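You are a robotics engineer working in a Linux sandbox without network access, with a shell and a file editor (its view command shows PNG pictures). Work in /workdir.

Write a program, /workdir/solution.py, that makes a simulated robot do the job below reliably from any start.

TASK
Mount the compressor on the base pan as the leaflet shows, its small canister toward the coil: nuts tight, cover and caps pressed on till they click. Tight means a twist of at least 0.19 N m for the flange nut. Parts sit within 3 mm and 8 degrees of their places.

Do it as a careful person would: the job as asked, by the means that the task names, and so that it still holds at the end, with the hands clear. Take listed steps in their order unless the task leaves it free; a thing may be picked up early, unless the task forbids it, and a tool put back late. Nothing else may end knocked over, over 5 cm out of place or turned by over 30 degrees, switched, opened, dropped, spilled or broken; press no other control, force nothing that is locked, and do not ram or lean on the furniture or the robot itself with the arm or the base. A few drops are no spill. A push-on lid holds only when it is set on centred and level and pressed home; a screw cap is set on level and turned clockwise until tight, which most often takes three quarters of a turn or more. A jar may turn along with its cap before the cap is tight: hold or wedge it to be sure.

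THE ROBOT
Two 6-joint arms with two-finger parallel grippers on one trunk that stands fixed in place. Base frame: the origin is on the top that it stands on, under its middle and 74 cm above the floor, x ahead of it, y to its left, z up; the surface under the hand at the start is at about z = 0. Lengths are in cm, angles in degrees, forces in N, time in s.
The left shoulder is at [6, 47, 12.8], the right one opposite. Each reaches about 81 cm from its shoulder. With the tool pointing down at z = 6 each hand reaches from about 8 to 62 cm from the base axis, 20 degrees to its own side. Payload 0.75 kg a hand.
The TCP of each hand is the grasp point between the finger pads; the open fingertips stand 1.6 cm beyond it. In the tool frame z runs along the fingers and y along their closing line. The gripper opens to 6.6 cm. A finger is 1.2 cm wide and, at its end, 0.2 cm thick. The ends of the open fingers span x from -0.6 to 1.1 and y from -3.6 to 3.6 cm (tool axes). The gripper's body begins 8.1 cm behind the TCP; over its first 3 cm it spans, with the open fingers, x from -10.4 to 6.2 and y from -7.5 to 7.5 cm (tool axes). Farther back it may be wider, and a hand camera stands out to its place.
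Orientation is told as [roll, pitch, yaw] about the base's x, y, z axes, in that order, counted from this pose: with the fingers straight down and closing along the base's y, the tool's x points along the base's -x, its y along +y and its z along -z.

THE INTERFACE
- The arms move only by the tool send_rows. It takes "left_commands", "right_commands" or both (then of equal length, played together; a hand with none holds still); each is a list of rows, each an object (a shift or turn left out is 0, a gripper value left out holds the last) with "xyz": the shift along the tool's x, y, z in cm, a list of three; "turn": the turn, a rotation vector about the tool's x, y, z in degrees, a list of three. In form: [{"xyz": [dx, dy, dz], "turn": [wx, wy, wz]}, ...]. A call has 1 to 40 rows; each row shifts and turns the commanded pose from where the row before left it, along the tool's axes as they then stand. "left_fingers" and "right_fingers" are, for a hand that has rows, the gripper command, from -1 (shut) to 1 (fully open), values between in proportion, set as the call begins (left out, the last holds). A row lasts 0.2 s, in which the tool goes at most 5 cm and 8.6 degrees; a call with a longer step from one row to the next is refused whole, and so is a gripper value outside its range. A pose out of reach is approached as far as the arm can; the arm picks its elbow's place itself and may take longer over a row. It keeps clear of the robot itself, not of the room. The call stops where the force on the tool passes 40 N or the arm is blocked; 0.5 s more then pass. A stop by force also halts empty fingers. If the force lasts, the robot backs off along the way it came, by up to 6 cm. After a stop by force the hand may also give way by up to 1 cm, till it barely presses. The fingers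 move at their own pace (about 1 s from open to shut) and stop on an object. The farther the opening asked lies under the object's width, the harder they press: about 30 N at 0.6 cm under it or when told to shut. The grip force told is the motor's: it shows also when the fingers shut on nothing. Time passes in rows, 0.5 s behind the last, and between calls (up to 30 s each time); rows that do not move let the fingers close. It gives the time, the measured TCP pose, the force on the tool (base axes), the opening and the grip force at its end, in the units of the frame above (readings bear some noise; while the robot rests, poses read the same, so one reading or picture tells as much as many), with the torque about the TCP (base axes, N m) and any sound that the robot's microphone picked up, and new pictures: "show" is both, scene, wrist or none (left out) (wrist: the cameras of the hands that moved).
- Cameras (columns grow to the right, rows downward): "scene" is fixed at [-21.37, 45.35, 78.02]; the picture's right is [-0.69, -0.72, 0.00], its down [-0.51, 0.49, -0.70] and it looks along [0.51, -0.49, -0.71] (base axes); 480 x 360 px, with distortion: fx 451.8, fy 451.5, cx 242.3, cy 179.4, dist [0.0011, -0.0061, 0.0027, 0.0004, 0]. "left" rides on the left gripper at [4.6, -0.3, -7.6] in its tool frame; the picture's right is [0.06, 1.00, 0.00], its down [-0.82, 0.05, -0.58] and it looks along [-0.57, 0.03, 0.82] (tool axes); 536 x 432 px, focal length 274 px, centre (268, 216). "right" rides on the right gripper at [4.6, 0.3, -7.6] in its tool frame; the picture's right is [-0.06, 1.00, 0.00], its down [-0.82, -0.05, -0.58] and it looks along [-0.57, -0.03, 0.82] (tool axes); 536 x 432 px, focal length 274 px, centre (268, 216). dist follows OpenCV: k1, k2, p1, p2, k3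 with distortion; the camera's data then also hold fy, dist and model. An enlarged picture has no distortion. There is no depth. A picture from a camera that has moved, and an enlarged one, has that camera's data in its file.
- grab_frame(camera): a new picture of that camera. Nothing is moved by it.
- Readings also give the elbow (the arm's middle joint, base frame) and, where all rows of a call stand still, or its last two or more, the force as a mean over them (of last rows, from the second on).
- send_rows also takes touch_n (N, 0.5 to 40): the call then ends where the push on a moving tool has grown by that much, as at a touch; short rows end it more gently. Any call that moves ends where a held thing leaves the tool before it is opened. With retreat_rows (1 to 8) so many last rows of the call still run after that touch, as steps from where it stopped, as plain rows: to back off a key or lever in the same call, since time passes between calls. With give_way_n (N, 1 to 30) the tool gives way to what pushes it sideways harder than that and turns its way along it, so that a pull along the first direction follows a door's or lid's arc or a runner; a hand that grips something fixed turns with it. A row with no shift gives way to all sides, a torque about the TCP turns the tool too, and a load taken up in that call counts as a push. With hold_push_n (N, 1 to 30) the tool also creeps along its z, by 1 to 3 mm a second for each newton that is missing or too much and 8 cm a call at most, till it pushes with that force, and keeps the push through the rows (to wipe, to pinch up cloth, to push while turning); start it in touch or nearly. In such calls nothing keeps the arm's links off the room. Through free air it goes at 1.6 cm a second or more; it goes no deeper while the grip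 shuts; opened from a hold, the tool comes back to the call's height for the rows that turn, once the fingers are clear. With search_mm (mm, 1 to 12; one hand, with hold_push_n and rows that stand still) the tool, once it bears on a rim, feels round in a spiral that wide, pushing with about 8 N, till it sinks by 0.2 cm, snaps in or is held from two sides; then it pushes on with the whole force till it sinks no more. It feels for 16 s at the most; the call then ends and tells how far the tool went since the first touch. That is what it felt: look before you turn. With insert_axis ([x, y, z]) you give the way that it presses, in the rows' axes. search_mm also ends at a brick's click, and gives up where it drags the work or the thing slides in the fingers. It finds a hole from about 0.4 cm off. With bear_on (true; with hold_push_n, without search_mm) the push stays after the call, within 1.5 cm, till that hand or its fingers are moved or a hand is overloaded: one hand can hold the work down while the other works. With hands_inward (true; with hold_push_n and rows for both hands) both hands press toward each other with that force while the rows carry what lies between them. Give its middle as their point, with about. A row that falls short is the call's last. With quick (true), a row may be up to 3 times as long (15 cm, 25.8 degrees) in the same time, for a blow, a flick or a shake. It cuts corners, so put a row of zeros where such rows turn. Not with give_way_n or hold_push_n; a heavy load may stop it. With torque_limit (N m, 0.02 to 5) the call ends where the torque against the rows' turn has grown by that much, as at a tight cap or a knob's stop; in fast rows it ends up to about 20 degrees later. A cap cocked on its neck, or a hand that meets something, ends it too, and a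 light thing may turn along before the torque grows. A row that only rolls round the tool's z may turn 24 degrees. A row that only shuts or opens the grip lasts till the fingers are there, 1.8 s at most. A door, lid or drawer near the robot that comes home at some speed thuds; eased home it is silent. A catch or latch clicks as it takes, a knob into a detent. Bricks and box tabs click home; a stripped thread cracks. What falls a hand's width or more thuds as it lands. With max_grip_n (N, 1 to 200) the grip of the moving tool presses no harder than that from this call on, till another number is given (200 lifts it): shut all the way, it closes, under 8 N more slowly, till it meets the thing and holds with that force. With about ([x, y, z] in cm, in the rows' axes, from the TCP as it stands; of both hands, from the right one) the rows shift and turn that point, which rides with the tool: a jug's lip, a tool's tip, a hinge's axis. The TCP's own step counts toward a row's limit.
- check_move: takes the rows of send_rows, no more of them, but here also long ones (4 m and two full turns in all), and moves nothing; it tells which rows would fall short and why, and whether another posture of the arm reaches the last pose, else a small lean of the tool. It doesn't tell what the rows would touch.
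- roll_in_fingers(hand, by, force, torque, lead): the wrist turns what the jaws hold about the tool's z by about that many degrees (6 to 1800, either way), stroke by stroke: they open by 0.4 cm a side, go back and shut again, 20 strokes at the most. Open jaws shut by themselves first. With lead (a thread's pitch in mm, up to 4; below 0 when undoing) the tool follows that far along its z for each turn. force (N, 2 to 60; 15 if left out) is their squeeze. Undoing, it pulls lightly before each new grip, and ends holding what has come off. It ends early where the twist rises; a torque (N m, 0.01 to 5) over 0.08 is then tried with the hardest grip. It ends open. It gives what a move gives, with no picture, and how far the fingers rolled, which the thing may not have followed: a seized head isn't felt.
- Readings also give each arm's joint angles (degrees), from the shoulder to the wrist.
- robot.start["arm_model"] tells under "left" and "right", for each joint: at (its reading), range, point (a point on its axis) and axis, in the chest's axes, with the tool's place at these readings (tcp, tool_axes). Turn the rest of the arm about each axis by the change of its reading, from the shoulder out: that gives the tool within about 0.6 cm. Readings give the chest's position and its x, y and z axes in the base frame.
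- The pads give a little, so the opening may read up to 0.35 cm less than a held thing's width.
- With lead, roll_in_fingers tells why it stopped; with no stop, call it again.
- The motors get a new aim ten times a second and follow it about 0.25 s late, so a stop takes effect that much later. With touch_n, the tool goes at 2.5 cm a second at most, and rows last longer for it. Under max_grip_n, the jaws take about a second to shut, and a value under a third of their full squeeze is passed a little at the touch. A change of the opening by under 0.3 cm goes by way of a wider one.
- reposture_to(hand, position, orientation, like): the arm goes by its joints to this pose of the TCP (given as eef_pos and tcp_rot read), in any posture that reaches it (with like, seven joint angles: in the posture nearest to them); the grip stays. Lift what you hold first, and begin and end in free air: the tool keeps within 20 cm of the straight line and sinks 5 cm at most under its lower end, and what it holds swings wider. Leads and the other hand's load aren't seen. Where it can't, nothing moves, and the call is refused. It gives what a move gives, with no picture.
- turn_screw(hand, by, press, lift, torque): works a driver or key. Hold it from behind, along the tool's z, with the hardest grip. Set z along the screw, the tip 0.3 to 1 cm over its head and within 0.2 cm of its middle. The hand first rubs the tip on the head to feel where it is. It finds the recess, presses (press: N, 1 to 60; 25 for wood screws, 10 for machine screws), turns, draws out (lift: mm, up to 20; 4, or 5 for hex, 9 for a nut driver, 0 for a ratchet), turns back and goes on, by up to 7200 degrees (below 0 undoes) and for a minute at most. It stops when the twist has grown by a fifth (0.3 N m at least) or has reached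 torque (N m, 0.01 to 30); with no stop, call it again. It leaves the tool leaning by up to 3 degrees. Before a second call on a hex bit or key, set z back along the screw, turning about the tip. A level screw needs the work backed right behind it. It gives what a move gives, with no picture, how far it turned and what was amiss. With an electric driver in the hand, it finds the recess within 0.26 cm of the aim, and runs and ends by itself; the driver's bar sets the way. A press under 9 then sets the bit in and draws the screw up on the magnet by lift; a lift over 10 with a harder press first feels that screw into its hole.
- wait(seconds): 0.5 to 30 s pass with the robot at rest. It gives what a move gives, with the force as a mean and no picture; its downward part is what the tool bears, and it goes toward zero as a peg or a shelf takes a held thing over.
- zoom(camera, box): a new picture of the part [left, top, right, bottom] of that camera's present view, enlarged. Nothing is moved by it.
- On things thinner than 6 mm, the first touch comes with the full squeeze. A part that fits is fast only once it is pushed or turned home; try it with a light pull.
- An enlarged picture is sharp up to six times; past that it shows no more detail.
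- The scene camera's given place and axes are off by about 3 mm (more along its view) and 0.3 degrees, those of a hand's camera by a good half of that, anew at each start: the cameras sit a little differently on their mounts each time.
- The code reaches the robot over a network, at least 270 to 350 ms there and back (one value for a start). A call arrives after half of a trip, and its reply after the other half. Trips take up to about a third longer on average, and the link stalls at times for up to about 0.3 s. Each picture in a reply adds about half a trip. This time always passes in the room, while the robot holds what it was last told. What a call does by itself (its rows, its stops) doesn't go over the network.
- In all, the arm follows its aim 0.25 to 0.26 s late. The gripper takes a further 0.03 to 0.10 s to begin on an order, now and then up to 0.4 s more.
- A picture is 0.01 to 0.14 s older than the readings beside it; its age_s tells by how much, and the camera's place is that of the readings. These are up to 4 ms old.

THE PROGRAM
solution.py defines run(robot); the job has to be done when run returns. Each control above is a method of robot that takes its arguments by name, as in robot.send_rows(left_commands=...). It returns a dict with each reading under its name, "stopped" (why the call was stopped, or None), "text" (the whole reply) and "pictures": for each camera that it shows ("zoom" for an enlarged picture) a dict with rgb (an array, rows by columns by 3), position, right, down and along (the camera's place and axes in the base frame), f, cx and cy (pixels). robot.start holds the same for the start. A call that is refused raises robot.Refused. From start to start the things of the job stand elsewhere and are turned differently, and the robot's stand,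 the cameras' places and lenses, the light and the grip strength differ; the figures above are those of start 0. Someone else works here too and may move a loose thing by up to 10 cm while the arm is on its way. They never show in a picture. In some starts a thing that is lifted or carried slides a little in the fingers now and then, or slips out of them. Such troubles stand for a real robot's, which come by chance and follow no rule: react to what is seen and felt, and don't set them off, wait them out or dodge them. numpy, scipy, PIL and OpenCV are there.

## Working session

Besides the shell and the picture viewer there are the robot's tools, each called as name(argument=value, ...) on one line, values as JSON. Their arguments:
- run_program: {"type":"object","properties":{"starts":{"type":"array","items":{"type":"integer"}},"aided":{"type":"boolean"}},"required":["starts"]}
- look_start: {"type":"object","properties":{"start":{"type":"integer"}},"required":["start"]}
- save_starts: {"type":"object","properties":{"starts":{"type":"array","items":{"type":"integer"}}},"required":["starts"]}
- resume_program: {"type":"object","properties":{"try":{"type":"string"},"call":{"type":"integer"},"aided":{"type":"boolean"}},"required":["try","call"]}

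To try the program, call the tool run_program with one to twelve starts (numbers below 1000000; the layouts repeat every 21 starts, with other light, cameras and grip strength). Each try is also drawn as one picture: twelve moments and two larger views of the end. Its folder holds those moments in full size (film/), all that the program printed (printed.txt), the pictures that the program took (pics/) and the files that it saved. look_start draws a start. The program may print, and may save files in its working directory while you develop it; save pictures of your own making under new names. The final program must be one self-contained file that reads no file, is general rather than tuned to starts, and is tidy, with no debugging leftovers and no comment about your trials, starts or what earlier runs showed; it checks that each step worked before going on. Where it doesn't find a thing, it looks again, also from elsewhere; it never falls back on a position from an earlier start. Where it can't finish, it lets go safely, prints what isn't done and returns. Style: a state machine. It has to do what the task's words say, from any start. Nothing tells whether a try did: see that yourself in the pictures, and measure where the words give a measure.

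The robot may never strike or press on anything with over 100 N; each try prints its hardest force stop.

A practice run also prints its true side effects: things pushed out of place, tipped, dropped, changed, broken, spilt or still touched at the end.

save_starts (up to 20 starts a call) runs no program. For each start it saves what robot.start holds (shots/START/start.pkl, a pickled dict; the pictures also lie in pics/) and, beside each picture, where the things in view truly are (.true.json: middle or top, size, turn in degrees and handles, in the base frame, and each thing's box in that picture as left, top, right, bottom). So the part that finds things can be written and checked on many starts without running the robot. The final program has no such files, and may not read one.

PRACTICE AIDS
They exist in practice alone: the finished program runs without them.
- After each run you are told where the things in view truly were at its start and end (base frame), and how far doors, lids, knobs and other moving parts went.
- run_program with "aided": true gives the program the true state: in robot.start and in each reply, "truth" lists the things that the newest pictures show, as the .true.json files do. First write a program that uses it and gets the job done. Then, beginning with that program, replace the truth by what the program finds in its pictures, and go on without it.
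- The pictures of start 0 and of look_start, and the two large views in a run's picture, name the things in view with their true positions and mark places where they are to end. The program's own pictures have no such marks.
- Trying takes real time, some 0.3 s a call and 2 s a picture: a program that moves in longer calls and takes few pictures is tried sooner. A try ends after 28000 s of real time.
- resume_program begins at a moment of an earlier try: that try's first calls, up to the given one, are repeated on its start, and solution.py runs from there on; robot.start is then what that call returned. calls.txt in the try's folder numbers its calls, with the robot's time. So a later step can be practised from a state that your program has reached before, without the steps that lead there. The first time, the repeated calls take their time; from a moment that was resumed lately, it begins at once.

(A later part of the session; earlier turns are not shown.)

```bash
cd /workdir && cat src/d_arm.py src/g_plan.py
```

```text
# ---------------------------------------------------------------- the arms

SHOULDERS = {"left": np.array([6.0, 47.0, 12.76]), "right": np.array([6.0, -47.0, 12.76])}
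LINKS = ((0, 0, 0), (0, 0, 0), (6, 0, 30), (0, 0, 30), (0, 0, 0), (0, 0, 0))
JOINT_AXES = (2, 1, 1, 2, 1, 2)
HAND_LENGTH = 19.94
STIFFNESS = np.radians([43, 265, 227, 78, 37, 10.4])  # N m for each degree that a joint's command leads
JOINT_RANGE = np.array([[-170, -100, 26, -120, 12, -171], [170, 68, 155, 120, 124, 171]])
# What may be amiss with an arm: its joints' zeros, its stand, its hand, its sag and its sag under a load.
ERROR_SPREAD = np.r_[1.2, 0.6, 0.6, 3.5, 2.5, 3.5, 0.7, 0.7, 0.4, 0.15, 0.15, 0.01,
                     0.06, 0.06, 0.1, 0.2, 0.2, 0.01, 0.2, 0.2, 0.3, 0.08, 0.08, 0.13]


def joint_frames(joints):
    """The frames of the six joints and of the tool, counted from the shoulder."""
    frames = [np.eye(4)]
    for link, axis, angle in zip(LINKS, JOINT_AXES, joints):
        frames.append(frames[-1] @ frame(link, rotation(np.eye(3)[axis] * angle)))
    return frames[1:] + [frames[-1] @ shift(z=HAND_LENGTH)]


def joints_at(tool):
    """The joint angles for a tool pose counted from the shoulder; beyond reach the arm points to it."""
    wrist = tool[:3, 3] - HAND_LENGTH * tool[:3, 2]
    upper, lower, crank = np.linalg.norm(LINKS[2]), LINKS[3][2], np.arctan2(LINKS[2][0], LINKS[2][2])
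    bend = np.arccos(np.clip((wrist @ wrist - upper ** 2 - lower ** 2) / (2 * upper * lower), -1, 0.985))
    stoop = np.arctan2(np.hypot(*wrist[:2]), wrist[2]) - np.arctan2(lower * np.sin(bend), upper + lower * np.cos(bend))
    hand = (rotation((0, 0, bearing(wrist))) @ rotation((0, np.degrees(stoop + bend), 0))).T @ tool[:3, :3]
    return np.degrees([np.arctan2(wrist[1], wrist[0]), stoop - crank, bend + crank, np.arctan2(hand[1, 2], hand[0, 2]),
                       np.arccos(np.clip(hand[2, 2], -1, 1)), np.arctan2(hand[2, 1], -hand[2, 0])])


def sag_at(joints, load):
    """How far each joint hangs beyond its command under the arm's weight and a load."""
    frames = joint_frames(joints)
    levers = np.diff([frames[index][:3, 3] @ frames[0][:3, 0] for index in (1, 2, 3, 6)]) / 30
    sag = np.zeros(6)
    sag[[1, 2, 4]] = np.array([[0.85, 0.71, 0.33], [0, 0.47, 0.07], [0, 0, 0.57]]) @ levers
    sag[[1, 2, 4]] += 0.3 * load * np.cumsum(levers[::-1])[::-1] / STIFFNESS[[1, 2, 4]]
    return sag


def play_at(joints, load):
    """How far each joint's command must lead before friction lets the joint move."""
    return np.array([0.29, 0.055 + 0.57 * sag_at(joints, load)[1], 0.57, 0.12, 0.14, 0.3])


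def rows_through(poses):
    """Rows that lead from the first pose through the others, in the figures that the robot keeps."""
    rows, reached = [], poses[0]
    for pose in poses[1:]:
        step = step_of(inverse(reached) @ pose)
        rows.append({"xyz": step[:3].round(2).tolist(), "turn": step[3:].round(1).tolist()})
        reached = reached @ small_pose(rows[-1]["xyz"] + rows[-1]["turn"])
    return rows


def poses_along(start, end, pace):
    """The tool's poses after each row of an even move of the joints."""
    for count in itertools.count(1):
        poses = [joint_frames(joints)[-1] for joints in np.linspace(start, end, count + 1)]
        steps = np.array([step_of(inverse(before) @ after) for before, after in zip(poses, poses[1:])])
        if (np.linalg.norm(steps.reshape(-1, 2, 3), axis=2) < (pace, 8.2)).all():
            return poses[1:]


class Arm:
    """One arm: its readings, its errors as far as they are known, and the slack that friction leaves."""

    def __init__(self, robot, hand):
        self.robot, self.hand, self.shoulder = robot, hand, SHOULDERS[hand]
        self.errors = np.zeros(len(ERROR_SPREAD))
        self.lead = self.slack = self.bias = np.zeros(6)
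        self.load, self.held, self.clicked = 0.0, None, False
        self.read(robot.start)
        self.read_mount()

    def read(self, reply):
        roll, pitch, yaw = reply[f"{self.hand}_tcp_rot"]
        place = np.array(reply[f"{self.hand}_eef_pos"]) - self.shoulder
        self.joints = joints_at(nudge(upright(place, yaw) @ turn(y=pitch) @ turn(x=roll) @ turn(y=180), self.bias))
        self.width, self.reply = reply[f"{self.hand}_gripper_width"], reply
        for sound in re.findall(r"\b(snap|click|pop)\b", reply["text"].partition("heard:")[2].partition("\n")[0]):
            self.clicked = sound != "pop"

    def read_mount(self):
        """Takes the camera's place on the hand, as the robot tells it, from the last reply."""
        picture = self.reply["pictures"][self.hand]
        self.lens = picture["f"], np.array([picture["cx"], picture["cy"]]), np.array(picture["rgb"].shape[1::-1])
        self.told_mount = inverse(frame(self.shoulder) @ joint_frames(self.joints)[-1]) @ camera_of(picture)
        self.mount = self.told_mount

    @property
    def holds(self):
        return self.held is not None and self.width > 0.5 * self.held.kind.width

    @property
    def twist(self):
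        """The torque against a clockwise turn, in N m, with the joints' friction in it."""
        return self.reply[f"{self.hand}_torque"][2]

    @property
    def resisted(self):
        return "torque" in str(self.reply["stopped"])

    def held_solids(self):
        return self.held.kind.shape.solids if self.held else []

    def rest(self):
        self.read(self.robot.wait(seconds=0.5))
        return self

    def picture(self, window=None):
        """A picture taken at rest. From here on the readings are made to agree with the place that it gives."""
        self.rest()
        if window is None:
            picture = self.robot.grab_frame(camera=self.hand)["pictures"][self.hand]
        else:
            picture = self.robot.zoom(camera=self.hand, box=window)["pictures"]["zoom"]
        tool = frame(-self.shoulder) @ camera_of(picture) @ inverse(self.told_mount)
        self.bias, self.joints = self.bias + gap(joint_frames(self.joints)[-1], tool), joints_at(tool)
        return picture

    @staticmethod
    def bending(joints, load):
        """How far each joint gives way for a unit of each of the six errors of sag."""
        levers = np.sin(np.radians(np.cumsum(joints[[1, 2, 4]]) + (11, 0, 0)))
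        own, borne = np.cumsum((levers * (1, 0.5, 0.15))[::-1])[::-1], np.cumsum(levers[::-1])[::-1] * load
        bending = np.zeros((6, 6))
        bending[[1, 2, 4]] = np.c_[np.diag(own), np.diag(borne)]
        return bending

    def true_frames(self, joints, load):
        stand = frame(self.shoulder) @ small_pose(self.errors[6:12])
        frames = joint_frames(joints + self.errors[:6] + self.bending(joints, load) @ self.errors[18:])
        return [stand @ pose for pose in frames[:-1] + [frames[-1] @ small_pose(self.errors[12:18])]]

    def slopes(self, joints, load, point):
        """How each error nudges a frame at a point that rides with the hand."""
        frames = self.true_frames(joints, load)

        def about(pose):
            axes = pose[:3, :3]
            return np.block([[axes, np.radians(np.cross(axes.T, point - pose[:3, 3]).T)], [np.zeros((3, 3)), axes]])

        by_joint = np.array([about(pose)[:, 3 + axis] for pose, axis in zip(frames, JOINT_AXES)]).T
        return np.c_[by_joint, about(frame(self.shoulder)), about(frames[-1]), by_joint @ self.bending(joints, load)]

    @property
    def tool(self):
        return self.true_frames(self.joints, self.load)[-1]

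    def joints_for(self, tool):
        """The readings at which the tool truly has a pose."""
        stand = frame(self.shoulder) @ small_pose(self.errors[6:12])
        joints = joints_at(inverse(stand) @ tool @ inverse(small_pose(self.errors[12:18]))) - self.errors[:6]
        return joints - self.bending(joints, self.load) @ self.errors[18:]

    def posture(self, tool, lean=0):
        """The joint angles for a tool pose that leans outward, and the more so where it would be out of reach."""
        axis = np.cross(tool[:3, 3] - self.shoulder, UP) / apart(tool[:3, 3], self.shoulder)
        for angle in range(lean, lean + 46):
            joints = self.joints_for(nudge(tool, np.r_[ORIGIN, angle * axis]))
            if joints[2] > JOINT_RANGE[0, 2] and joints[4] < JOINT_RANGE[1, 4]:
                break
        return np.clip(joints, *JOINT_RANGE)

    def line(self, start, end):
        """The joint angles along a straight line."""
        step = step_of(inverse(start) @ end)
        count = 1 + int(max(np.linalg.norm(step[:3]) / 1.5, np.linalg.norm(step[3:]) / 7))
        return [self.joints_for(start @ small_pose(step * share)) for share in np.linspace(0, 1, count + 1)[1:]]

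    @property
    def play(self):
        return play_at(self.joints, self.load)

    @property
    def command(self):
        """The joint angles that the motors are taken to aim at."""
        return self.joints - sag_at(self.joints, self.load) + self.slack

    def send(self, poses, slack=None, width=None, **options):
        """Leads the command through poses; tells whether all rows ran. The slack is that foreseen for their end."""
        if width is not None:
            options[f"{self.hand}_fingers"] = float(np.clip(width / 3.3 - 1, -1, 1))
        rows = rows_through([joint_frames(self.command)[-1]] + poses)
        for first in range(0, len(rows), 40):
            self.read(self.robot.send_rows(**{f"{self.hand}_commands": rows[first:first + 40]}, **options))
            if self.reply["stopped"] or "out of reach" in self.reply["text"]:
                self.lead = self.slack = np.zeros(6)
                return False
        ahead = joints_at(poses[-1]) + sag_at(self.joints, self.load) - self.joints
        self.lead, self.slack = self.lead - self.slack + ahead, np.clip(ahead, -self.play, self.play)
        if slack is not None:
            self.slack = np.where(np.abs(slack) > 0.9 * self.play, slack, self.slack)
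        return True

    def follow(self, path, pace=3.0, **options):
        """Goes through joint angles at up to so many cm a row."""
        poses, command, slack, play = [], self.command, self.slack, play_at(path[-1], self.load)
        for before, after in zip([self.joints] + path, path):
            slack = np.clip(slack + 10 * (after - before), -play, play)
            start, command = command, after - sag_at(after, self.load) + slack
            poses += poses_along(start, command, pace)
        return self.send(poses, slack, **options)

    def glide(self, way, **options):
        """Shifts the tool without turning it, with the further shift that takes up the joints' play."""
        start, command = joint_frames(self.joints)[-1][:3, 3], joint_frames(self.command)[-1]
        poses, joints, play = [], self.joints, self.play
        for goal in np.linspace(start, start + way, 2 + int(np.linalg.norm(way) / 0.35))[1:]:
            for _ in range(20):
                aim = joints_at(command) + sag_at(joints, self.load)
                reached = np.clip(joints, aim - play, aim + play)
                command = frame(0.6 * (goal - joint_frames(reached)[-1][:3, 3])) @ command
            poses, joints = poses + [command], reached
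        return self.send(poses, aim - joints, **options)

    def lower(self, point, place, step=0.25, leeway=0.0):
        """Steers a point of the tool's frame down to a place; gives how far above it the point is held up."""
        self.lead, way, lag = self.slack, place - apply(self.tool, point), 0.0
        while way[2] < -0.05 and lag < 0.2 + step / 2:
            aside = np.hypot(*way[:2]) + 1e-9
            gain = 0 if lag > 0.12 else np.interp(aside - leeway, (0, 0.1, 0.4), (0, 0.045, 0.3)) / aside
            down, height = np.clip(-way[2], min(step, 0.15), step), -way[2]
            moved = self.glide(way * (gain, gain, 0) - down * UP)
            way = place - apply(self.tool, point)
            lag = max(0, lag + 0.7 * down - height - way[2]) if moved else np.inf
        return -way[2]

    def bring(self, point, place):
        return self.glide(place - apply(self.tool, point))

    def rise(self, height):
        tool, lifts = self.tool, np.arange(0.25, height + 0.1, 0.25)
        return self.follow([self.posture(shift(z=lift) @ tool) for lift in lifts])

    def spin(self, axle, angle, **options):
        """Slowly turns the hand about the z axis of a pose in the tool's frame, and keeps up any push."""
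        command, angles = joint_frames(self.command)[-1], np.linspace(0, angle, 1 + round(abs(angle) / 1.5))[1:]
        return self.send([command @ axle @ turn(z=angle) @ inverse(axle) for angle in angles], **options)

    def open(self, width, **options):
        self.send([joint_frames(self.command)[-1]] * 2, width=width, **options)

    def let_go(self, width):
        self.open(width)
        if self.held:
            self.held.grip, self.held, self.load = None, None, 0.0

    def set_lead(self, lead, rows=3):
        commands = self.command + np.linspace(0, lead - self.lead, rows + 1)[1:]
        done = self.send([joint_frames(command)[-1] for command in commands])
        self.slack = np.clip(self.lead, -self.play, self.play)
        return done

    def push(self, point, force):
        """Strains the joints just so that a point of the tool's frame pushes with a force."""
        torques = np.degrees(force @ self.slopes(self.joints, self.load, apply(self.tool, point))[:3, :6]) / 100
        return self.set_lead(torques / STIFFNESS + np.tanh(torques / 0.5) * self.play)

    def relax(self):
        return self.set_lead(np.zeros(6))


# ---------------------------------------------------------------- planning

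LEANS = (-30, -20, -10, 0, 10, 20, 29, 36)
STROKES = (30, 40, 50, 60, 90, 120)
HAND_PIECES = (box(-1.9, 1.9, -7.5, 7.5, -9.4, -8.1), box(-3.4, 2.8, -7.5, 7.5, -12, -9.4), box(4.2, 6.4, -1.5, 1.5, -12, -6.7),
               box(-10.7, -3.4, -2.6, 2.6, -13.2, -9.3), cylinder(4.5, -22, -12))
HAND_SKIN = np.concatenate([skin(piece, 1.5) for piece in HAND_PIECES])
FINGER_SKIN = np.concatenate([skin(piece, spacing) for piece, spacing in zip(finger_corners(0.02), (0.55, 0.55, 1.2, 1.2))])


def grip_of(kind, yaw, lean):
    """A part's pose in the frame of a tool that is turned about it and leans about the closing line."""
    tool = turn(z=yaw) @ turn(y=180 + lean) @ frame(-PINCH)
    return inverse(shift(z=kind.hold - apply(tool, finger_corners(0)[0])[:, 2].min()) @ tool)


def opening_for(kind):
    return min(6.6, kind.width + 1.4)


def grip_yaws(kind, fine):
    """The turns with which the fingers may go round a part, each with its cost."""
    if kind is COMPRESSOR:
        return [(half + yaw, 0) for half in (0, 180) for yaw in range(-30, 31, 5 if fine else 15)]
    if kind is NUT and fine:
        return [(yaw, abs(wrap(yaw, 60)) / 12) for yaw in range(0, 360, 5) if yaw % 60 != 30]
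    return [(yaw, 0) for yaw in np.arange(0, 360, kind.period or (5 if fine else 20))]


def seat_yaws(seat):
    """The turns with which a part may go onto a seat."""
    return np.arange(0, 360, seat.kind.period if seat.kind.period > 90 else 5 if seat.kind is NUT else 15)


def outlook(arm, x, y, yaw, lean):
    """The joint angles for a high pose on an arm's own side, from which its camera looks along a yaw."""
    side = np.sign(arm.shoulder[1])
    return arm.posture(upright((x, y * side, 30), yaw * side) @ turn(y=180), lean)


def home_of(arm):
    return outlook(arm, 28, 46, 0, 0)


@dataclass
class Plan:
    """Which arm takes a part, by which grip, and to which seat."""
    cost: float = np.inf
    part: Part = None
    arm: Arm = None
    grip: np.ndarray = None
    seat: Seat = None
    stroke: float = 0.0


def cheapest(plans):
    return min(plans, key=lambda plan: plan.cost, default=Plan())


class Room:
    """The free room among some solids, for a hand that is open to a width and may hold a part."""

    def __init__(self, solids, width, held=None, failures=()):
        self.solids, self.failures = solids, failures
        self.middles, self.radii = np.array([s.middle for s in solids]), np.array([s.radius for s in solids])
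        self.points = np.r_[HAND_SKIN, FINGER_SKIN + np.sign(FINGER_SKIN) * (0, width / 2, 0)]
        for solid in held.kind.shape.solids if held else ():
            self.points = np.r_[self.points, apply(held.grip, skin(solid.corners, 1.0))]
        self.needs = np.r_[0.05 + 0.04 * np.linalg.norm(self.points - PINCH, axis=1), np.full(16, 4.0)]

    def gaps(self, arm, joints):
        """The arm's distances from the table and from each solid near it, less what it needs for its errors."""
        frames = arm.true_frames(joints, arm.load)
        shoulder, elbow, wrist = (pose[:3, 3] for pose in frames[1:4])
        points = np.r_[apply(frames[-1], self.points), np.linspace((shoulder + 2 * elbow) / 3, elbow, 4), np.linspace(elbow, wrist, 12)]
        near = (points ** 2).sum(axis=1) - 2 * self.middles @ points.T < ((self.radii + 4) ** 2 - (self.middles ** 2).sum(axis=1))[:, None]
        gaps = [(solid.distance(points[some]) - self.needs[some]).min() for solid, some in zip(self.solids, near) if some.any()]
        return np.array(gaps + [(points[:, 2] - self.needs).min() + 0.2])

    def cost(self, arm, tools):
        """How awkward the worst of some tool poses is: by the joints' limits, what stands near and what failed near it."""
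        postures = np.array([arm.joints_for(tool) for tool in tools])
        spare = np.minimum((postures - JOINT_RANGE[0]) / (1, 1, 2.5, 1, 1, 1), JOINT_RANGE[1] - postures).min(axis=0)
        if spare.min() < 0 or np.ptp(postures, axis=0).max() > 150:
            return np.inf
        worst = 0
        for joints in postures:
            gaps = self.gaps(arm, joints)
            if gaps.min() < 0:
                return np.inf
            doubt = sum(np.exp(-np.sum((joints - failure.joints) ** 2) / 600) for failure in self.failures if failure.arm is arm)
            worst = max(worst, 2 * np.exp(-gaps / 0.35).sum() + doubt ** 2)
        return worst + np.sum((1, 1, 3, 1, 1, 1) * np.maximum(0, 1 - spare / 10) ** 2)

    def is_free(self, arm, path, margin):
        """Whether a path keeps a margin, or else at its ends at least the room that it has there."""
        places = np.array([joint_frames(joints)[-1][:3, 3] for joints in path])
        ends = [self.gaps(arm, path[end]).min() - 0.25 + 0.1 * np.linalg.norm(places - places[end], axis=1) for end in (0, -1)]
        return all(self.gaps(arm, joints).min() > min(margin, *need) for joints, *need in zip(path, *ends))

    def route(self, arm, goal, lowest):
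        """Joint angles that lead up, across at the lowest free level and down to a goal."""
        def ladder(joints, level):
            tool = arm.true_frames(joints, arm.load)[-1]
            rise = max(0, level - tool[2, 3])
            lifts = np.linspace(0, rise, 1 + int(np.ceil(rise / 1.5)))[1:]
            return [joints] + [arm.posture(shift(z=lift) @ tool) for lift in lifts]

        def across(start, end):
            return list(np.linspace(start, end, 2 + int(np.abs((end - start) / (2, 2, 3, 5, 5, 7)).max())))

        for margin, detour, level in itertools.product((1.5, 0.6, 0.1), (False, True), np.arange(lowest, 33, 2.5)):
            up, down = ladder(arm.joints, level), ladder(goal, level)[::-1]
            stops = [up[-1], *[home_of(arm)] * detour, down[0]]
            path = up + [joints for leg in zip(stops, stops[1:]) for joints in across(*leg)] + down
            if self.is_free(arm, path, margin):
                return path[1:]
        return None


class Planner:
    """Chooses how to move one part."""

    def __init__(self, scene, arms, part, failures):
        self.scene, self.arms, self.part, self.kind = scene, arms, part, part.kind
        self.room = Room(scene.solids(part), opening_for(part.kind), failures=failures[1:])
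        self.known = {}

    def placing(self, arm, grip, seat):
        """The cost of the best turn with which a gripped part can go onto a seat, and that turn."""
        poses, tool = [self.scene.where(seat) @ shift(z=z) for z in (0.15, seat.mouth + 1.5)], inverse(grip)
        return min((self.room.cost(arm, [pose @ turn(z=yaw) @ tool for pose in poses]), yaw) for yaw in seat_yaws(seat))

    def turning(self, seat, snug):
        """The best plan to turn a nut on its stud. Its grip is that in mid stroke; for a snug nut it is on two flats."""
        poses = [frame(self.scene.where(seat)[:3, 3] + z * UP, self.part.pose) for z in (0.05, seat.mouth + 1.5)]
        flat, some, plans = yaw_of(self.part.pose) - yaw_of(self.scene.where(seat)), slice(0, None, 12 if snug else 1), []
        for arm, lean in itertools.product(self.arms, LEANS):
            grips = [grip_of(NUT, yaw, lean) for yaw in range(0, 360, 5)]
            costs = [self.room.cost(arm, [pose @ inverse(grip) for pose in poses]) for grip in grips]
            for stroke in (20,) if snug else STROKES:
                worst = ndimage.maximum_filter1d(costs, stroke // 5 + 1, mode="wrap")[some]
                cost = worst.min() + 240 / stroke + (lean - 10) ** 2 / (200 if snug else 800)
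                grip = grips[some][worst.argmin()] @ upright((0, 0, 0.08 if snug else 0.2 - 0.003 * lean), -flat)
                plans.append(Plan(cost, self.part, arm, grip, seat, stroke))
        return cheapest(plans)

    def direct(self, pose, seat, fine=False):
        """The best plan to bring the part from a pose to a seat in one grip."""
        plans = []
        for arm, lean, (yaw, cost) in itertools.product(self.arms, LEANS, grip_yaws(self.kind, fine)):
            key = arm, seat, lean, yaw if self.kind is COMPRESSOR else 0
            if self.known.get(key) == np.inf or apart(arm.shoulder, pose[:3, 3]) > 72:
                continue
            grip = grip_of(self.kind, yaw, lean)
            tool = pose @ inverse(grip)
            cost += self.room.cost(arm, [tool, shift(z=3) @ tool]) + (lean - 5) ** 2 / 800
            if cost < np.inf:
                    self.known[key] = self.placing(arm, grip_of(self.kind, key[3], lean), seat)[0]
                cost += self.known[key] + np.abs(arm.joints_for(tool) - arm.joints).sum() / 1500
                plans.append(Plan(cost, self.part, arm, grip, seat))
        return cheapest(plans)

    def rests(self, arms):
        """Seats on some bare spots of the mat that these arms reach, the best first."""
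        spots = self.scene.bare
        reaches = np.array([np.linalg.norm((spots - arm.shoulder)[:, :2], axis=1) for arm in arms])
        room = np.min([solid.distance(spots + height * UP) for solid in self.room.solids for height in (0.2, 3)], axis=0)
        room -= np.linalg.norm(self.kind.shape.points[:, :2], axis=1).max()
        costs = np.where(room > 0.7, np.abs(reaches - 40).max(axis=0).clip(5) / 4 + 4 * np.exp(-room / 1.5), np.inf)
        found = []
        while len(found) < 3 and costs.min(initial=np.inf) < np.inf:
            found.append(spots[costs.argmin()])
            costs[np.linalg.norm(spots - found[-1], axis=1) < 5] = np.inf
        yaws = range(0, int(self.kind.period), 30) if self.kind.period > 90 else (0,)
        return [Seat(self.kind, None, upright(spot, yaw)) for spot in found for yaw in yaws]

    def parking(self, arm):
        """The best plan to set a held part down on the mat."""
        grip = self.part.grip
        return cheapest([Plan(self.placing(arm, grip, rest)[0], self.part, arm, grip, rest) for rest in self.rests([arm])])

    def plan(self, seat, fine=False):
        """The best plan for a seat; it leads to a rest on the mat if that makes the way much easier."""
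        best = self.direct(self.part.pose, seat, fine)
        for arms in (self.arms, self.arms[:1], self.arms[1:]):
            for rest in self.rests(arms) if best.cost > (3 if arms is self.arms else 9) else ():
                onward = self.direct(rest.pose, seat)
                if onward.cost + 1.5 < best.cost:
                    relay = self.direct(self.part.pose, rest, fine)
                    relay.cost += onward.cost + 1.5
                    best = cheapest([best, relay])
        return best if fine or best.cost < 9 else self.plan(seat, True)

    def viewpoint(self, arm, seat, tool):
        """A pose beside a tool pose from which the camera sees the seat past the held part."""
        landmark, host = seat.landmark, self.scene.the(seat.host).pose
        screens = [solid.at(self.part.grip) for solid in self.kind.shape.solids] + [Solid(c) for c in finger_corners(arm.width)]
        weights = np.exp(-np.linalg.norm(landmark.points - apply(seat.pose, seat.mouth * UP), axis=1) / 2)
        room, options = Room(self.room.solids, arm.width, self.part, self.room.failures), []
        for way in np.r_[[ORIGIN], circle(1.5, count=8), circle(2.5, count=8), circle(3.5, count=8)]:
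            pose = frame(way) @ tool
            points = apply(inverse(pose) @ host, landmark.points)
            rays = apply(inverse(arm.mount), points)
            seen = (np.abs(rays[:, :2] / rays[:, 2:]) < (0.9, 0.72)).all(axis=1)
            seen &= ~np.any([screen.hides(points, arm.mount[:3, 3], 0.35) for screen in screens], axis=0)
            cost = self.room.cost(arm, [pose]) + 0.3 * room.cost(arm, [frame(way * share) @ tool for share in (0.25, 0.5, 0.75, 1)])
            options.append((cost + 0.3 * np.linalg.norm(way) - 6 * np.average(seen, weights=weights), pose))
        return min(options, key=lambda option: option[0])[1]
```

```bash
cd /workdir && cat src/f_scene.py src/e_estimate.py
```

```text
# ---------------------------------------------------------------- what is where

STANDING = (1.0, 1.0, 0.02, 0.2, 0.2)
IN_FINGERS = (0.25, 0.05, 0.2, 1.5, 3.0, 2.5)
GREYS = ("dark", "dim", "grey", "pale")
SHAKEN = (0.25, 0.25, 0.1, 0.2, 0.2, 1.0)
DRAGGED = (0.5, 0.5, 0.1, 0.3, 0.3, 3.5)
SEATED = (0.3, 0.3, 0.2, 1.0, 1.0, 1.5)
TOUCHED = (0.5, 0.5, 0.1, 0.5, 0.5, 7.0)


@dataclass(eq=False)
class Part:
    """A thing on the table. While a hand holds it, its grip is its pose in that tool's frame."""
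    kind: Kind
    mark: Mark
    grip: np.ndarray = None
    seat: Seat = None
    real: bool = False

    @property
    def pose(self):
        return self.mark.seen

    @property
    def middle(self):
        return apply(self.pose, (0, 0, self.kind.height / 2))

    def solids(self):
        pose = self.pose
        return [solid.at(pose) for solid in self.kind.shape.solids]


def on_mat(places, rim=0):
    return (np.abs(places[..., 0] - 27) < 38 - rim) & (np.abs(places[..., 1]) < 64 - rim)


TABLE = np.stack(np.meshgrid(np.arange(-10, 65), np.arange(-63, 64), 0.0, indexing="ij"), axis=-1)[:, :, 0]
SPOTS = TABLE.reshape(-1, 3)


def robot_solids():
    """The camera's pole and the feet of both arms."""
    pieces = [cylinder(5.6, 0, 5), cylinder(4.4, 5, 10), cylinder(1.9, 10, 90)]
    for x, y, _ in SHOULDERS.values():
        pieces += [cylinder(10.5, 0, 1.2, x, y), cylinder(7, 0, 17, x, y), box(x - 21, x, y - 7, y + 7, 0, 9)]
    return [Solid(piece) for piece in pieces]


def colours_of(view):
    """A mask for each colour, with the white balance taken from the green mat."""
    rows, columns = np.mgrid[0:view.rgb.shape[0]:4, 0:view.rgb.shape[1]:4]
    some = view.smooth[::4, ::4]
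    mat = on_mat(view.on_level(np.stack([columns, rows], axis=-1), 0)) & (view.clear[::4, ::4] > 0)
    mat &= (some[..., 1] > 1.12 * some[..., 0]) & (some[..., 1] > 0.9 * some[..., 2]) & (some[..., 1] > 60)
    balance = np.median(some[mat], axis=0) if mat.sum() > 100 else (118, 160, 139)
    red, green, blue = np.moveaxis(view.smooth / balance * (0.74, 1, 0.87), -1, 0)
    grey = (red > 0.84 * green) & (red < 1.2 * green) & (blue > 0.74 * green)
    black = np.maximum(red, blue) < 0.27
    return {"mat": (red < 0.84 * green) & (blue > 0.72 * green) & (blue < 1.05 * green) & (green > 0.38),
            "dark": black | (grey & (green < 0.64)),
            "dim": np.where(green < 0.64, 1, 0.5) * (black | grey),
            "grey": black | grey,
            "pale": grey & (green > 0.8),
            "red": (red > 1.4 * green) & (blue > 0.72 * green),
            "brass": (red > green) & (blue < 0.68 * green),
            "yellow": (red > 0.92 * green) & (blue < 0.8 * green) & (green > 0.4),
            "blue": (blue > 1.2 * green) & (blue > 1.5 * red) & (blue > 0.3)}


def patches(view, colours, kind):
    """The places of the patches that have a kind's colour and size, each with a merit."""
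    labels, _ = ndimage.label(ndimage.binary_closing(colours[kind.colour]) & (view.clear > 0))
    found = []
    for number, window in enumerate(ndimage.find_objects(labels), 1):
        window = tuple(slice(max(0, side.start - 7), side.stop + 7) for side in window)
        patch = labels[window] == number
        place = view.on_level(np.argwhere(patch).mean(axis=0)[::-1] + (window[1].start, window[0].start), 0.7 * kind.height)
        ray = apply(inverse(view.camera), place)
        size = patch.sum() * ray[2] ** 3 / np.linalg.norm(ray) / view.f ** 2 / (kind.width * kind.height)
        if patch.sum() < 8 or not 0.4 < size < 2.6 or not on_mat(place):
            continue
        distance = ndimage.distance_transform_edt(~patch)
        ground = colours["mat"] | (colours["grey"] & ~colours[kind.colour])
        alone = (ground[window] & (view.clear[window] > 0))[(distance > 4) & (distance < 7)].mean()
        if alone > (0.6 if kind.colour in GREYS else 0.3):
            merit = alone ** 3 * np.exp(-4 * np.log(size / 1.2) ** 2) * min(1, 40 / np.linalg.norm(ray)) ** 2
            found.append((merit, place * (1, 1, 0)))
    return found


def share_of(views, colour, points):
    """For each row of points, the share of its clear sights in which it has a colour."""
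    hits = sights = 0
    for view, colours in views:
        placed = apply(inverse(view.camera), points)
        pixels = view.project(placed)
        clear = (view.at(view.clear, pixels) > 0) & (placed[..., 2] > 3)
        hits, sights = hits + (clear * view.at(colours[colour], pixels)).mean(axis=-1), sights + clear.mean(axis=-1)
    return hits / (sights + 0.3)


def find_columns(views, colour, heights, radius, foot):
    """The likeliest poses on the mat for something that fills a column with a colour and has a grey foot."""
    shares = share_of(views, colour, SPOTS[:, None] + np.concatenate([circle(radius, z, count=5) for z in heights]))
    shares *= np.minimum(1, 0.3 + share_of(views, "grey", SPOTS[:, None] + circle(foot, 0.5, count=8))) * on_mat(SPOTS, 7)
    shares *= np.minimum(1, 0.5 + share_of(views, "mat", SPOTS[:, None] + circle(9, count=8)))
    while shares.max() > 0.35:
        near = np.linalg.norm(SPOTS - SPOTS[shares.argmax()], axis=1) < 4
        yield frame(SPOTS[near & (shares > 0.9 * shares.max())].mean(axis=0))
        shares[near] = 0


def find_oblongs(views, depth, width, yaws):
    """The likeliest pose, if there is any, for a pale oblong that has the mat before it and at its ends."""
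    paleness = share_of(views, "pale", TABLE[:, :, None]) - share_of(views, "mat", TABLE[:, :, None])
    offsets = np.moveaxis(np.mgrid[-27:28, -27:28, 0:1], 0, -1)[:, :, 0]
    found = [(0.35, [])]
    for yaw in yaws:
        x, y, _ = np.moveaxis(apply(turn(z=-yaw), offsets), -1, 0)
        level, abreast = np.abs(x) < depth / 2, np.abs(y) < width / 2
        zones = level & abreast, level & (np.abs(np.abs(y) - width / 2 - 2) < 2), abreast & (np.abs(x + depth / 2 + 1.5) < 1.5)
        kernel = sum(weight * zone / zone.sum() for weight, zone in zip((0.5, -0.25, -0.25), zones))
        scores = cv2.filter2D(paleness, -1, kernel, borderType=cv2.BORDER_CONSTANT)
        found.append((scores.max(), [upright(SPOTS[scores.argmax()], yaw)]))
    return max(found, key=lambda match: match[0])[1]


def mask(views, solids, margin):
    for (view, _), solid in itertools.product(views, solids):
        view.hide(apply(inverse(view.camera), swollen(solid.corners, margin)))


def solids_of(parts):
    return [solid for part in parts for solid in part.solids()]


class Scene:
    """What is known of the things on the table, and the looking that keeps it true."""

    def __init__(self, arms):
        self.calibration = Calibration(arms)
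        self.fixtures, self.parts, self.mirages = robot_solids(), [], defaultdict(list)
        self.bare = np.zeros((0, 3))

    def the(self, kind):
        return next((part for part in self.parts if part.kind is kind), None)

    def knows(self, *kinds):
        """Whether things of these kinds have been made out by their edges."""
        return all(self.the(kind) and self.the(kind).real for kind in kinds)

    def loose(self, kind):
        return [part for part in self.parts if part.kind is kind and part.seat is None]

    def open_seats(self):
        return [seat for seat in SEATS if all(part.seat is not seat for part in self.parts)]

    def forget(self, part):
        self.parts.remove(part)
        if not part.real:
            self.mirages[part.kind].append(part.middle)

    def where(self, seat):
        return self.the(seat.host).pose @ seat.pose if seat.host else seat.pose

    def sits(self, part, seat):
        """Whether a part is on a seat; a nut may be anywhere on its thread."""
        offset = apply(inverse(self.where(seat)), part.pose[:3, 3])
        return apart(offset, ORIGIN) < 0.35 and offset[2] < (seat.mouth if seat.threaded else min(0.6, 0.8 * seat.mouth))

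    def solids(self, *without):
        return self.fixtures + solids_of(part for part in self.parts if part.grip is None and part not in without)

    def floor_at(self, place):
        """The height of the mat, the pan's floor or the rack at a place."""
        floors = [part.solids()[0] for part in self.parts if part.kind in (PAN, RACK)]
        under = [floor for floor in floors if floor.distance(np.r_[place[:2], floor.middle[2]]) < 0]
        return max([0.0] + [floor.corners[:, 2].max() for floor in under])

    def standing(self, kind, pose):
        """The mark for a thing that stands on whatever is under a pose."""
        pose = upright((*pose[:2, 3], self.floor_at(pose[:3, 3])), yaw_of(pose))
        return Mark(pose, STANDING + (8 if kind.period else 0.01 if kind.hold else 3,))

    def enter(self, kind, pose):
        self.parts.append(Part(kind, self.standing(kind, pose)))
        return self.parts[-1]

    def view(self, arm, about=None, margin=0.0):
        """A new picture; it is enlarged around points in the camera's frame, if there are any."""
        (focal, centre, size), window = arm.lens, None
        if about is not None:
            pixels = centre + focal * about[:, :2] / np.maximum(about[:, 2:], 1)
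            rim = margin * focal / np.maximum(about[:, 2:], 5)
            low, high = (pixels - rim).min(axis=0).clip(0, size), (pixels + rim).max(axis=0).clip(0, size)
            span = np.ceil(np.clip(((high - low) / size).max(), 1 / 6, 1) * size)
            corner = np.clip((low + high - span) // 2, 0, size - span)
            window = [int(value) for value in (*corner, *corner + span)]
        view = View(arm.picture(window), arm)
        for corners in finger_corners(arm.width):
            view.hide(apply(inverse(arm.mount), swollen(corners, 0.05)))
        return view

    @staticmethod
    def find_fingers(arm):
        """Finds the camera's true place on the hand from where the fingertips show."""
        covariance = np.diag([0.15, 0.15, 0.3, 0.2, 0.2, 0.2]) ** 2
        fit = View(arm.picture(), arm).fit(fingers_shape(arm.width), [inverse(arm.told_mount)], covariance)
        if fit.quality > 0.7:
            arm.mount = inverse(fit.pose)

    def close_up(self, arm, kind, pose, margin):
        """A picture of a part at a pose in the tool's frame. Only a dark part is lost against the fingers behind it."""
        into_camera = inverse(arm.mount)
        view = self.view(arm, apply(into_camera @ pose, kind.shape.points), margin)
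        if kind not in (GROMMET, COMPRESSOR, NUT):
            view.clear[2:-2, 2:-2] = 1
            view.blockers = [Solid(corners).at(into_camera) for corners in finger_corners(arm.width + 0.4)]
        return view

    @staticmethod
    def fit_near(view, kind, poses, spread):
        """Fits a part near some poses in the tool's frame."""
        into_camera = inverse(view.arm.mount)
        spread = twice(into_camera) @ spread
        return view.fit(kind.shape, [into_camera @ pose for pose in poses], spread @ spread.T)

    def find_held(self, arm):
        """Measures how the fingers hold a part, which may have slid in them; tells whether it was made out."""
        kind, grip = arm.held.kind, arm.held.grip
        view = self.close_up(arm, kind, grip, 0.9)
        fit = self.fit_near(view, kind, [grip], 0.6 * np.diag(IN_FINGERS))
        if fit.quality < kind.least_quality + 0.25:
            slides = [grip @ shift(z=-slide) for slide in np.arange(0, min(2, kind.height / 2), 0.35)]
            fit = fit.or_better(self.fit_near(view, kind, slides, 1.5 * np.diag(IN_FINGERS)), 0.05)
        if fit.shows(kind):
            arm.held.grip = arm.mount @ fit.pose
        return fit.shows(kind)

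    def find_on_stud(self, arm, nut, seat):
        """Measures a nut that stands between the open fingers, and takes the pan to have slid along with it."""
        into_tool = inverse(arm.tool)
        view = self.close_up(arm, NUT, into_tool @ nut.pose, 0.9)
        fit = self.fit_near(view, NUT, [into_tool @ nut.pose], twice(into_tool) * (0.3, 0.3, 0.15, 0.2, 0.2, 25))
        if fit.shows(NUT):
            pose = view.camera @ fit.pose
            nut.mark = Mark(upright(pose[:3, 3], yaw_of(pose)), SEATED)
            self.mount(drift=frame((pose - self.where(seat))[:3, 3] * (1, 1, 0)))
        return fit.shows(NUT)

    def mount(self, part=None, seat=None, drift=np.eye(4)):
        """Notes a part on its seat. All that is mounted rides on the pan, which may have been pushed a little."""
        if part:
            part.seat = seat
        self.the(PAN).mark = Mark(drift @ self.the(PAN).pose, SHAKEN)
        for seat, part in itertools.product(SEATS, self.parts):
            if part.seat is seat:
                part.mark = Mark(self.where(seat), SEATED)

    def follow_pan(self, arm):
        """Measures where the pan has got to, by the compressor on it or by its own edges."""
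        self.mount()
        view, pan, compressor = self.view(arm), self.the(PAN), self.the(COMPRESSOR)
        for part in (compressor, pan) if compressor and compressor.seat else (pan,):
            before, part.mark = part.pose, Mark(part.pose, DRAGGED)
            pan.real = self.find(view, part)
            if pan.real:
                break
        after = upright((*part.pose[:2, 3], before[2, 3]), yaw_of(part.pose))
        self.mount(drift=np.eye(4) if part is pan else after @ inverse(before))

    def find(self, view, part, shape=None):
        """Fits a part to a picture near where it should be, and learns from that."""
        kind, mark, into_camera = part.kind, part.mark, inverse(view.camera)
        guess, covariance = self.calibration.predict(view, mark)
        step = 15 if mark.latest is None and mark.spread[5] >= 8 else 120 if kind is COMPRESSOR and not part.seat else 360
        guesses = [guess @ turn(z=yaw) for yaw in np.arange(0, max(1, kind.period), step)]
        view.blockers = [solid.at(into_camera) for solid in self.solids(part)]
        view.blockers += [solid.at(inverse(view.arm.mount) @ view.arm.held.grip) for solid in view.arm.held_solids()]
        fit = view.fit(shape or kind.shape, guesses, covariance, 4 if mark.latest and step == 360 else 8)
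        if fit.quality < kind.least_quality + 0.1:
            freer = covariance + np.diag(np.repeat([0.4, 2.5], 3) ** 2)
            fit = fit.or_better(view.fit(shape or kind.shape, [fit.guess], freer), 0.1)
        if fit.shows(kind):
            if fit.guess is not guesses[0]:
                part.mark = Mark(view.camera @ fit.guess, mark.spread)
            self.calibration.add(part.mark, fit)
            part.real = True
        return fit.shows(kind)

    def look(self, arm, part, shape=None):
        points = apply(inverse(arm.tool @ arm.mount) @ part.pose, (shape or part.kind.shape).points)
        return self.find(self.view(arm, points, 0.8 if part.mark.latest else 0.8 + 2 * part.mark.spread[0]), part, shape)

    def find_pan(self, view):
        """Finds the pan by its blue coil, wherever it stands."""
        labels, count = ndimage.label(ndimage.binary_closing(colours_of(view)["blue"] & (view.clear > 0), iterations=2))
        if count:
            coil = view.on_level(np.argwhere(labels == np.bincount(labels.ravel())[1:].argmax() + 1)[:, ::-1], 4.5)
            known, self.parts = self.parts, [part for part in self.parts if part.kind is not PAN and not part.seat]
            for yaw in sorted(range(-90, 91, 10), key=abs):
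                pose = upright(coil.mean(axis=0) * (1, 1, 0), yaw) @ shift(-8, 0, 0.28)
                pan = Part(PAN, Mark(pose, (2.5, 2.5, 0.01, 0.05, 0.05, 2)))
                if self.find(view, pan):
                    known = [pan] + [part for part in known if part.kind is not PAN]
                    break
            self.parts = known

    def confirm(self, views, kind, poses):
        """Enters a large thing at the first of some poses that its edges bear out, or else at the likeliest."""
        found = self.loose(kind)
        self.parts = [part for part in self.parts if part not in found]
        poses = (pose for pose in poses if all(apart(pose[:3, 3], mirage) > 3 for mirage in self.mirages[kind]))
        for pose in itertools.islice(poses, 3):
            found.append(Part(kind, self.standing(kind, pose)))
            points = np.concatenate([(solid.corners + solid.middle) / 2 for solid in found[-1].solids()])
            for view, _ in sorted(views, key=lambda pair: -share_of([pair], kind.colour, points))[:3]:
                self.find(view, found[-1])
            if found[-1].real:
                break
        if found:
            self.parts.append(max(found, key=lambda part: part.real))

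    def find_fixtures(self, views):
        """Notes the leaflet, the nut driver and the rack, to keep clear of them, and where the mat is bare."""
        if not len(self.bare):
            self.bare = SPOTS[(share_of(views, "mat", SPOTS[:, None]) > 0.5) & on_mat(SPOTS, 10)]
        if not self.knows(LEAFLET):
            self.confirm(views, LEAFLET, [pose @ shift(-2) for pose in find_oblongs(views, 3, 42, range(-44, 45, 2))])
            mask(views, solids_of(self.loose(LEAFLET)), 0.7)
        if not self.knows(DRIVER):
            self.confirm(views, DRIVER, find_columns(views, DRIVER.colour, (12, 13.5, 15, 16.5), 0.7, 2.2))
            mask(views, solids_of(self.loose(DRIVER)), 0.7)
        if not self.knows(RACK):
            self.confirm(views, RACK, find_oblongs(views, 3.6, 15, range(-90, 90, 10)))

    def is_taken(self, kind, place):
        """Whether a patch at a place is accounted for."""
        if any(apart(place, mirage) < 2 for mirage in self.mirages[kind]):
            return True
        if kind in (COVER, PROTECTOR) and self.the(RACK) and self.the(RACK).solids()[0].distance(place) < 1:
            return True
        alike = GREYS if kind.colour in GREYS else (kind.colour,)
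        return any(apart(place, part.middle) < (7.5 if part.kind is COMPRESSOR else part.kind.width / 2 + 1.2)
                   for part in self.parts if part.kind.colour in alike and part.kind.hold)

    def find_parts(self, views):
        """Enters the job's parts, as far as they are missing and the pictures show them."""
        if not self.the(COMPRESSOR):
            self.confirm(views, COMPRESSOR, find_columns(views, COMPRESSOR.colour, (1.5, 3.5, 5.5, 7.5), 1.9, 1.9))
            mask(views, solids_of(self.loose(COMPRESSOR)), 0.7)
        for kind in (COVER, GROMMET, NUT, PROTECTOR, BLUE_CAP, RED_CAP):
            found = [patch for view, colours in views for patch in patches(view, colours, kind)]
            while sum(part.kind is kind for part in self.parts) < sum(seat.kind is kind for seat in SEATS):
                found = [patch for patch in found if not self.is_taken(kind, patch[1])]
                if not found:
                    break
                groups = [[patch for patch in found if apart(patch[1], place) < 1.8] for _, place in found]
                merits, places = zip(*max(groups, key=lambda group: sum(merit for merit, _ in group)))
                self.enter(kind, frame(np.average(places, axis=0, weights=merits)))

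    def take_stock(self, views):
        """Enters all that is missing, as far as some pictures show it."""
        views = [(view, colours_of(view)) for view in views]
        if not self.knows(PAN):
            for view, _ in sorted(views, key=lambda pair: -np.sum(pair[1]["blue"] & (pair[0].clear > 0)))[:6]:
                self.find(view, self.the(PAN)) if self.knows(PAN) else self.find_pan(view)
            if any(part.seat for part in self.parts):
                self.mount()
        large = self.solids(*[part for part in self.parts if part.kind.height < 3 or not part.real])
        mask(views, [solid for solid in large if solid.middle[2] > 0.45 or not self.the(COMPRESSOR)], 0.3)
        self.find_fixtures(views)
        self.find_parts(views)
# ---------------------------------------------------------------- calibration

@dataclass(eq=False)
class Mark:
    """A thing for as long as it stays in one place. Its spread tells how far it may be from where it was expected."""
    pose: np.ndarray
    spread: tuple
    latest: Fit = None

    def __post_init__(self):
        self.expected = self.pose

    @property
    def seen(self):
        """The pose as the latest picture gives it, which is the most exact one near that picture's posture."""
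        return self.pose if self.latest is None else self.latest.stance.camera @ self.latest.pose


class Calibration:
    """Finds the arms' errors and the marks' poses together, from all the fits so far."""

    def __init__(self, arms):
        self.arms, self.sightings, self.slots, self.size = arms, [], {}, 0
        for arm in arms:
            self.enter(arm, len(ERROR_SPREAD))
        self.solve()

    def enter(self, unknown, count):
        self.slots[unknown] = np.arange(self.size, self.size + count)
        self.size += count

    @staticmethod
    def wobble(pose):
        """The covariance of what the arms' errors leave unexplained of a pose in a camera's frame."""
        return np.diag(np.repeat([0.035 + 0.0015 * np.linalg.norm(pose[:3, 3]), 0.15], 3) ** 2)

    @staticmethod
    def slopes(stance, mark):
        return twice(stance.camera).T @ np.c_[-stance.arm.slopes(stance.joints, stance.load, mark.pose[:3, 3]), np.eye(6)]

    def predict(self, view, mark):
        """A mark's pose in a view's camera, and its covariance."""
        if mark in self.slots:
            index = np.r_[self.slots[view.arm], self.slots[mark]]
            known = self.covariance[np.ix_(index, index)]
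        else:
            index = self.slots[view.arm]
            known = block_diag(self.covariance[np.ix_(index, index)], np.diag(np.square(mark.spread)))
        pose, slopes = inverse(view.camera) @ mark.pose, self.slopes(view, mark)
        return pose, slopes @ known @ slopes.T + self.wobble(pose)

    def add(self, mark, fit):
        if mark not in self.slots:
            self.enter(mark, 6)
        covariance = np.linalg.inv(fit.normal + np.diag(np.repeat([0.1, 1e-3], 3)))
        weight = np.linalg.inv(covariance + self.wobble(fit.pose))
        self.sightings.append((mark, fit, covariance @ fit.right, weight))
        mark.latest = fit
        self.solve()

    def solve(self):
        marks = [unknown for unknown in self.slots if unknown not in self.arms]
        for doubt in (0, 0.1, 0.1):
            firmness = np.concatenate([ERROR_SPREAD] * len(self.arms) + [mark.spread for mark in marks]) ** -2.0
            strain = [-arm.errors for arm in self.arms] + [gap(mark.pose, mark.expected) for mark in marks]
            normal, right = np.diag(firmness), firmness * np.concatenate(strain)
            for mark, fit, offset, weight in self.sightings:
                miss = gap(inverse(fit.stance.camera) @ mark.pose, fit.pose) + offset
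                slopes, index = self.slopes(fit.stance, mark), np.r_[self.slots[fit.stance.arm], self.slots[mark]]
                weight = weight / (1 + doubt * miss @ weight @ miss)
                normal[np.ix_(index, index)] += slopes.T @ weight @ slopes
                right[index] += slopes.T @ weight @ miss
            self.covariance = np.linalg.inv(normal)
            step = self.covariance @ right
            for arm in self.arms:
                arm.errors = arm.errors + step[self.slots[arm]]
            for mark in marks:
                mark.pose = nudge(mark.pose, step[self.slots[mark]])
```

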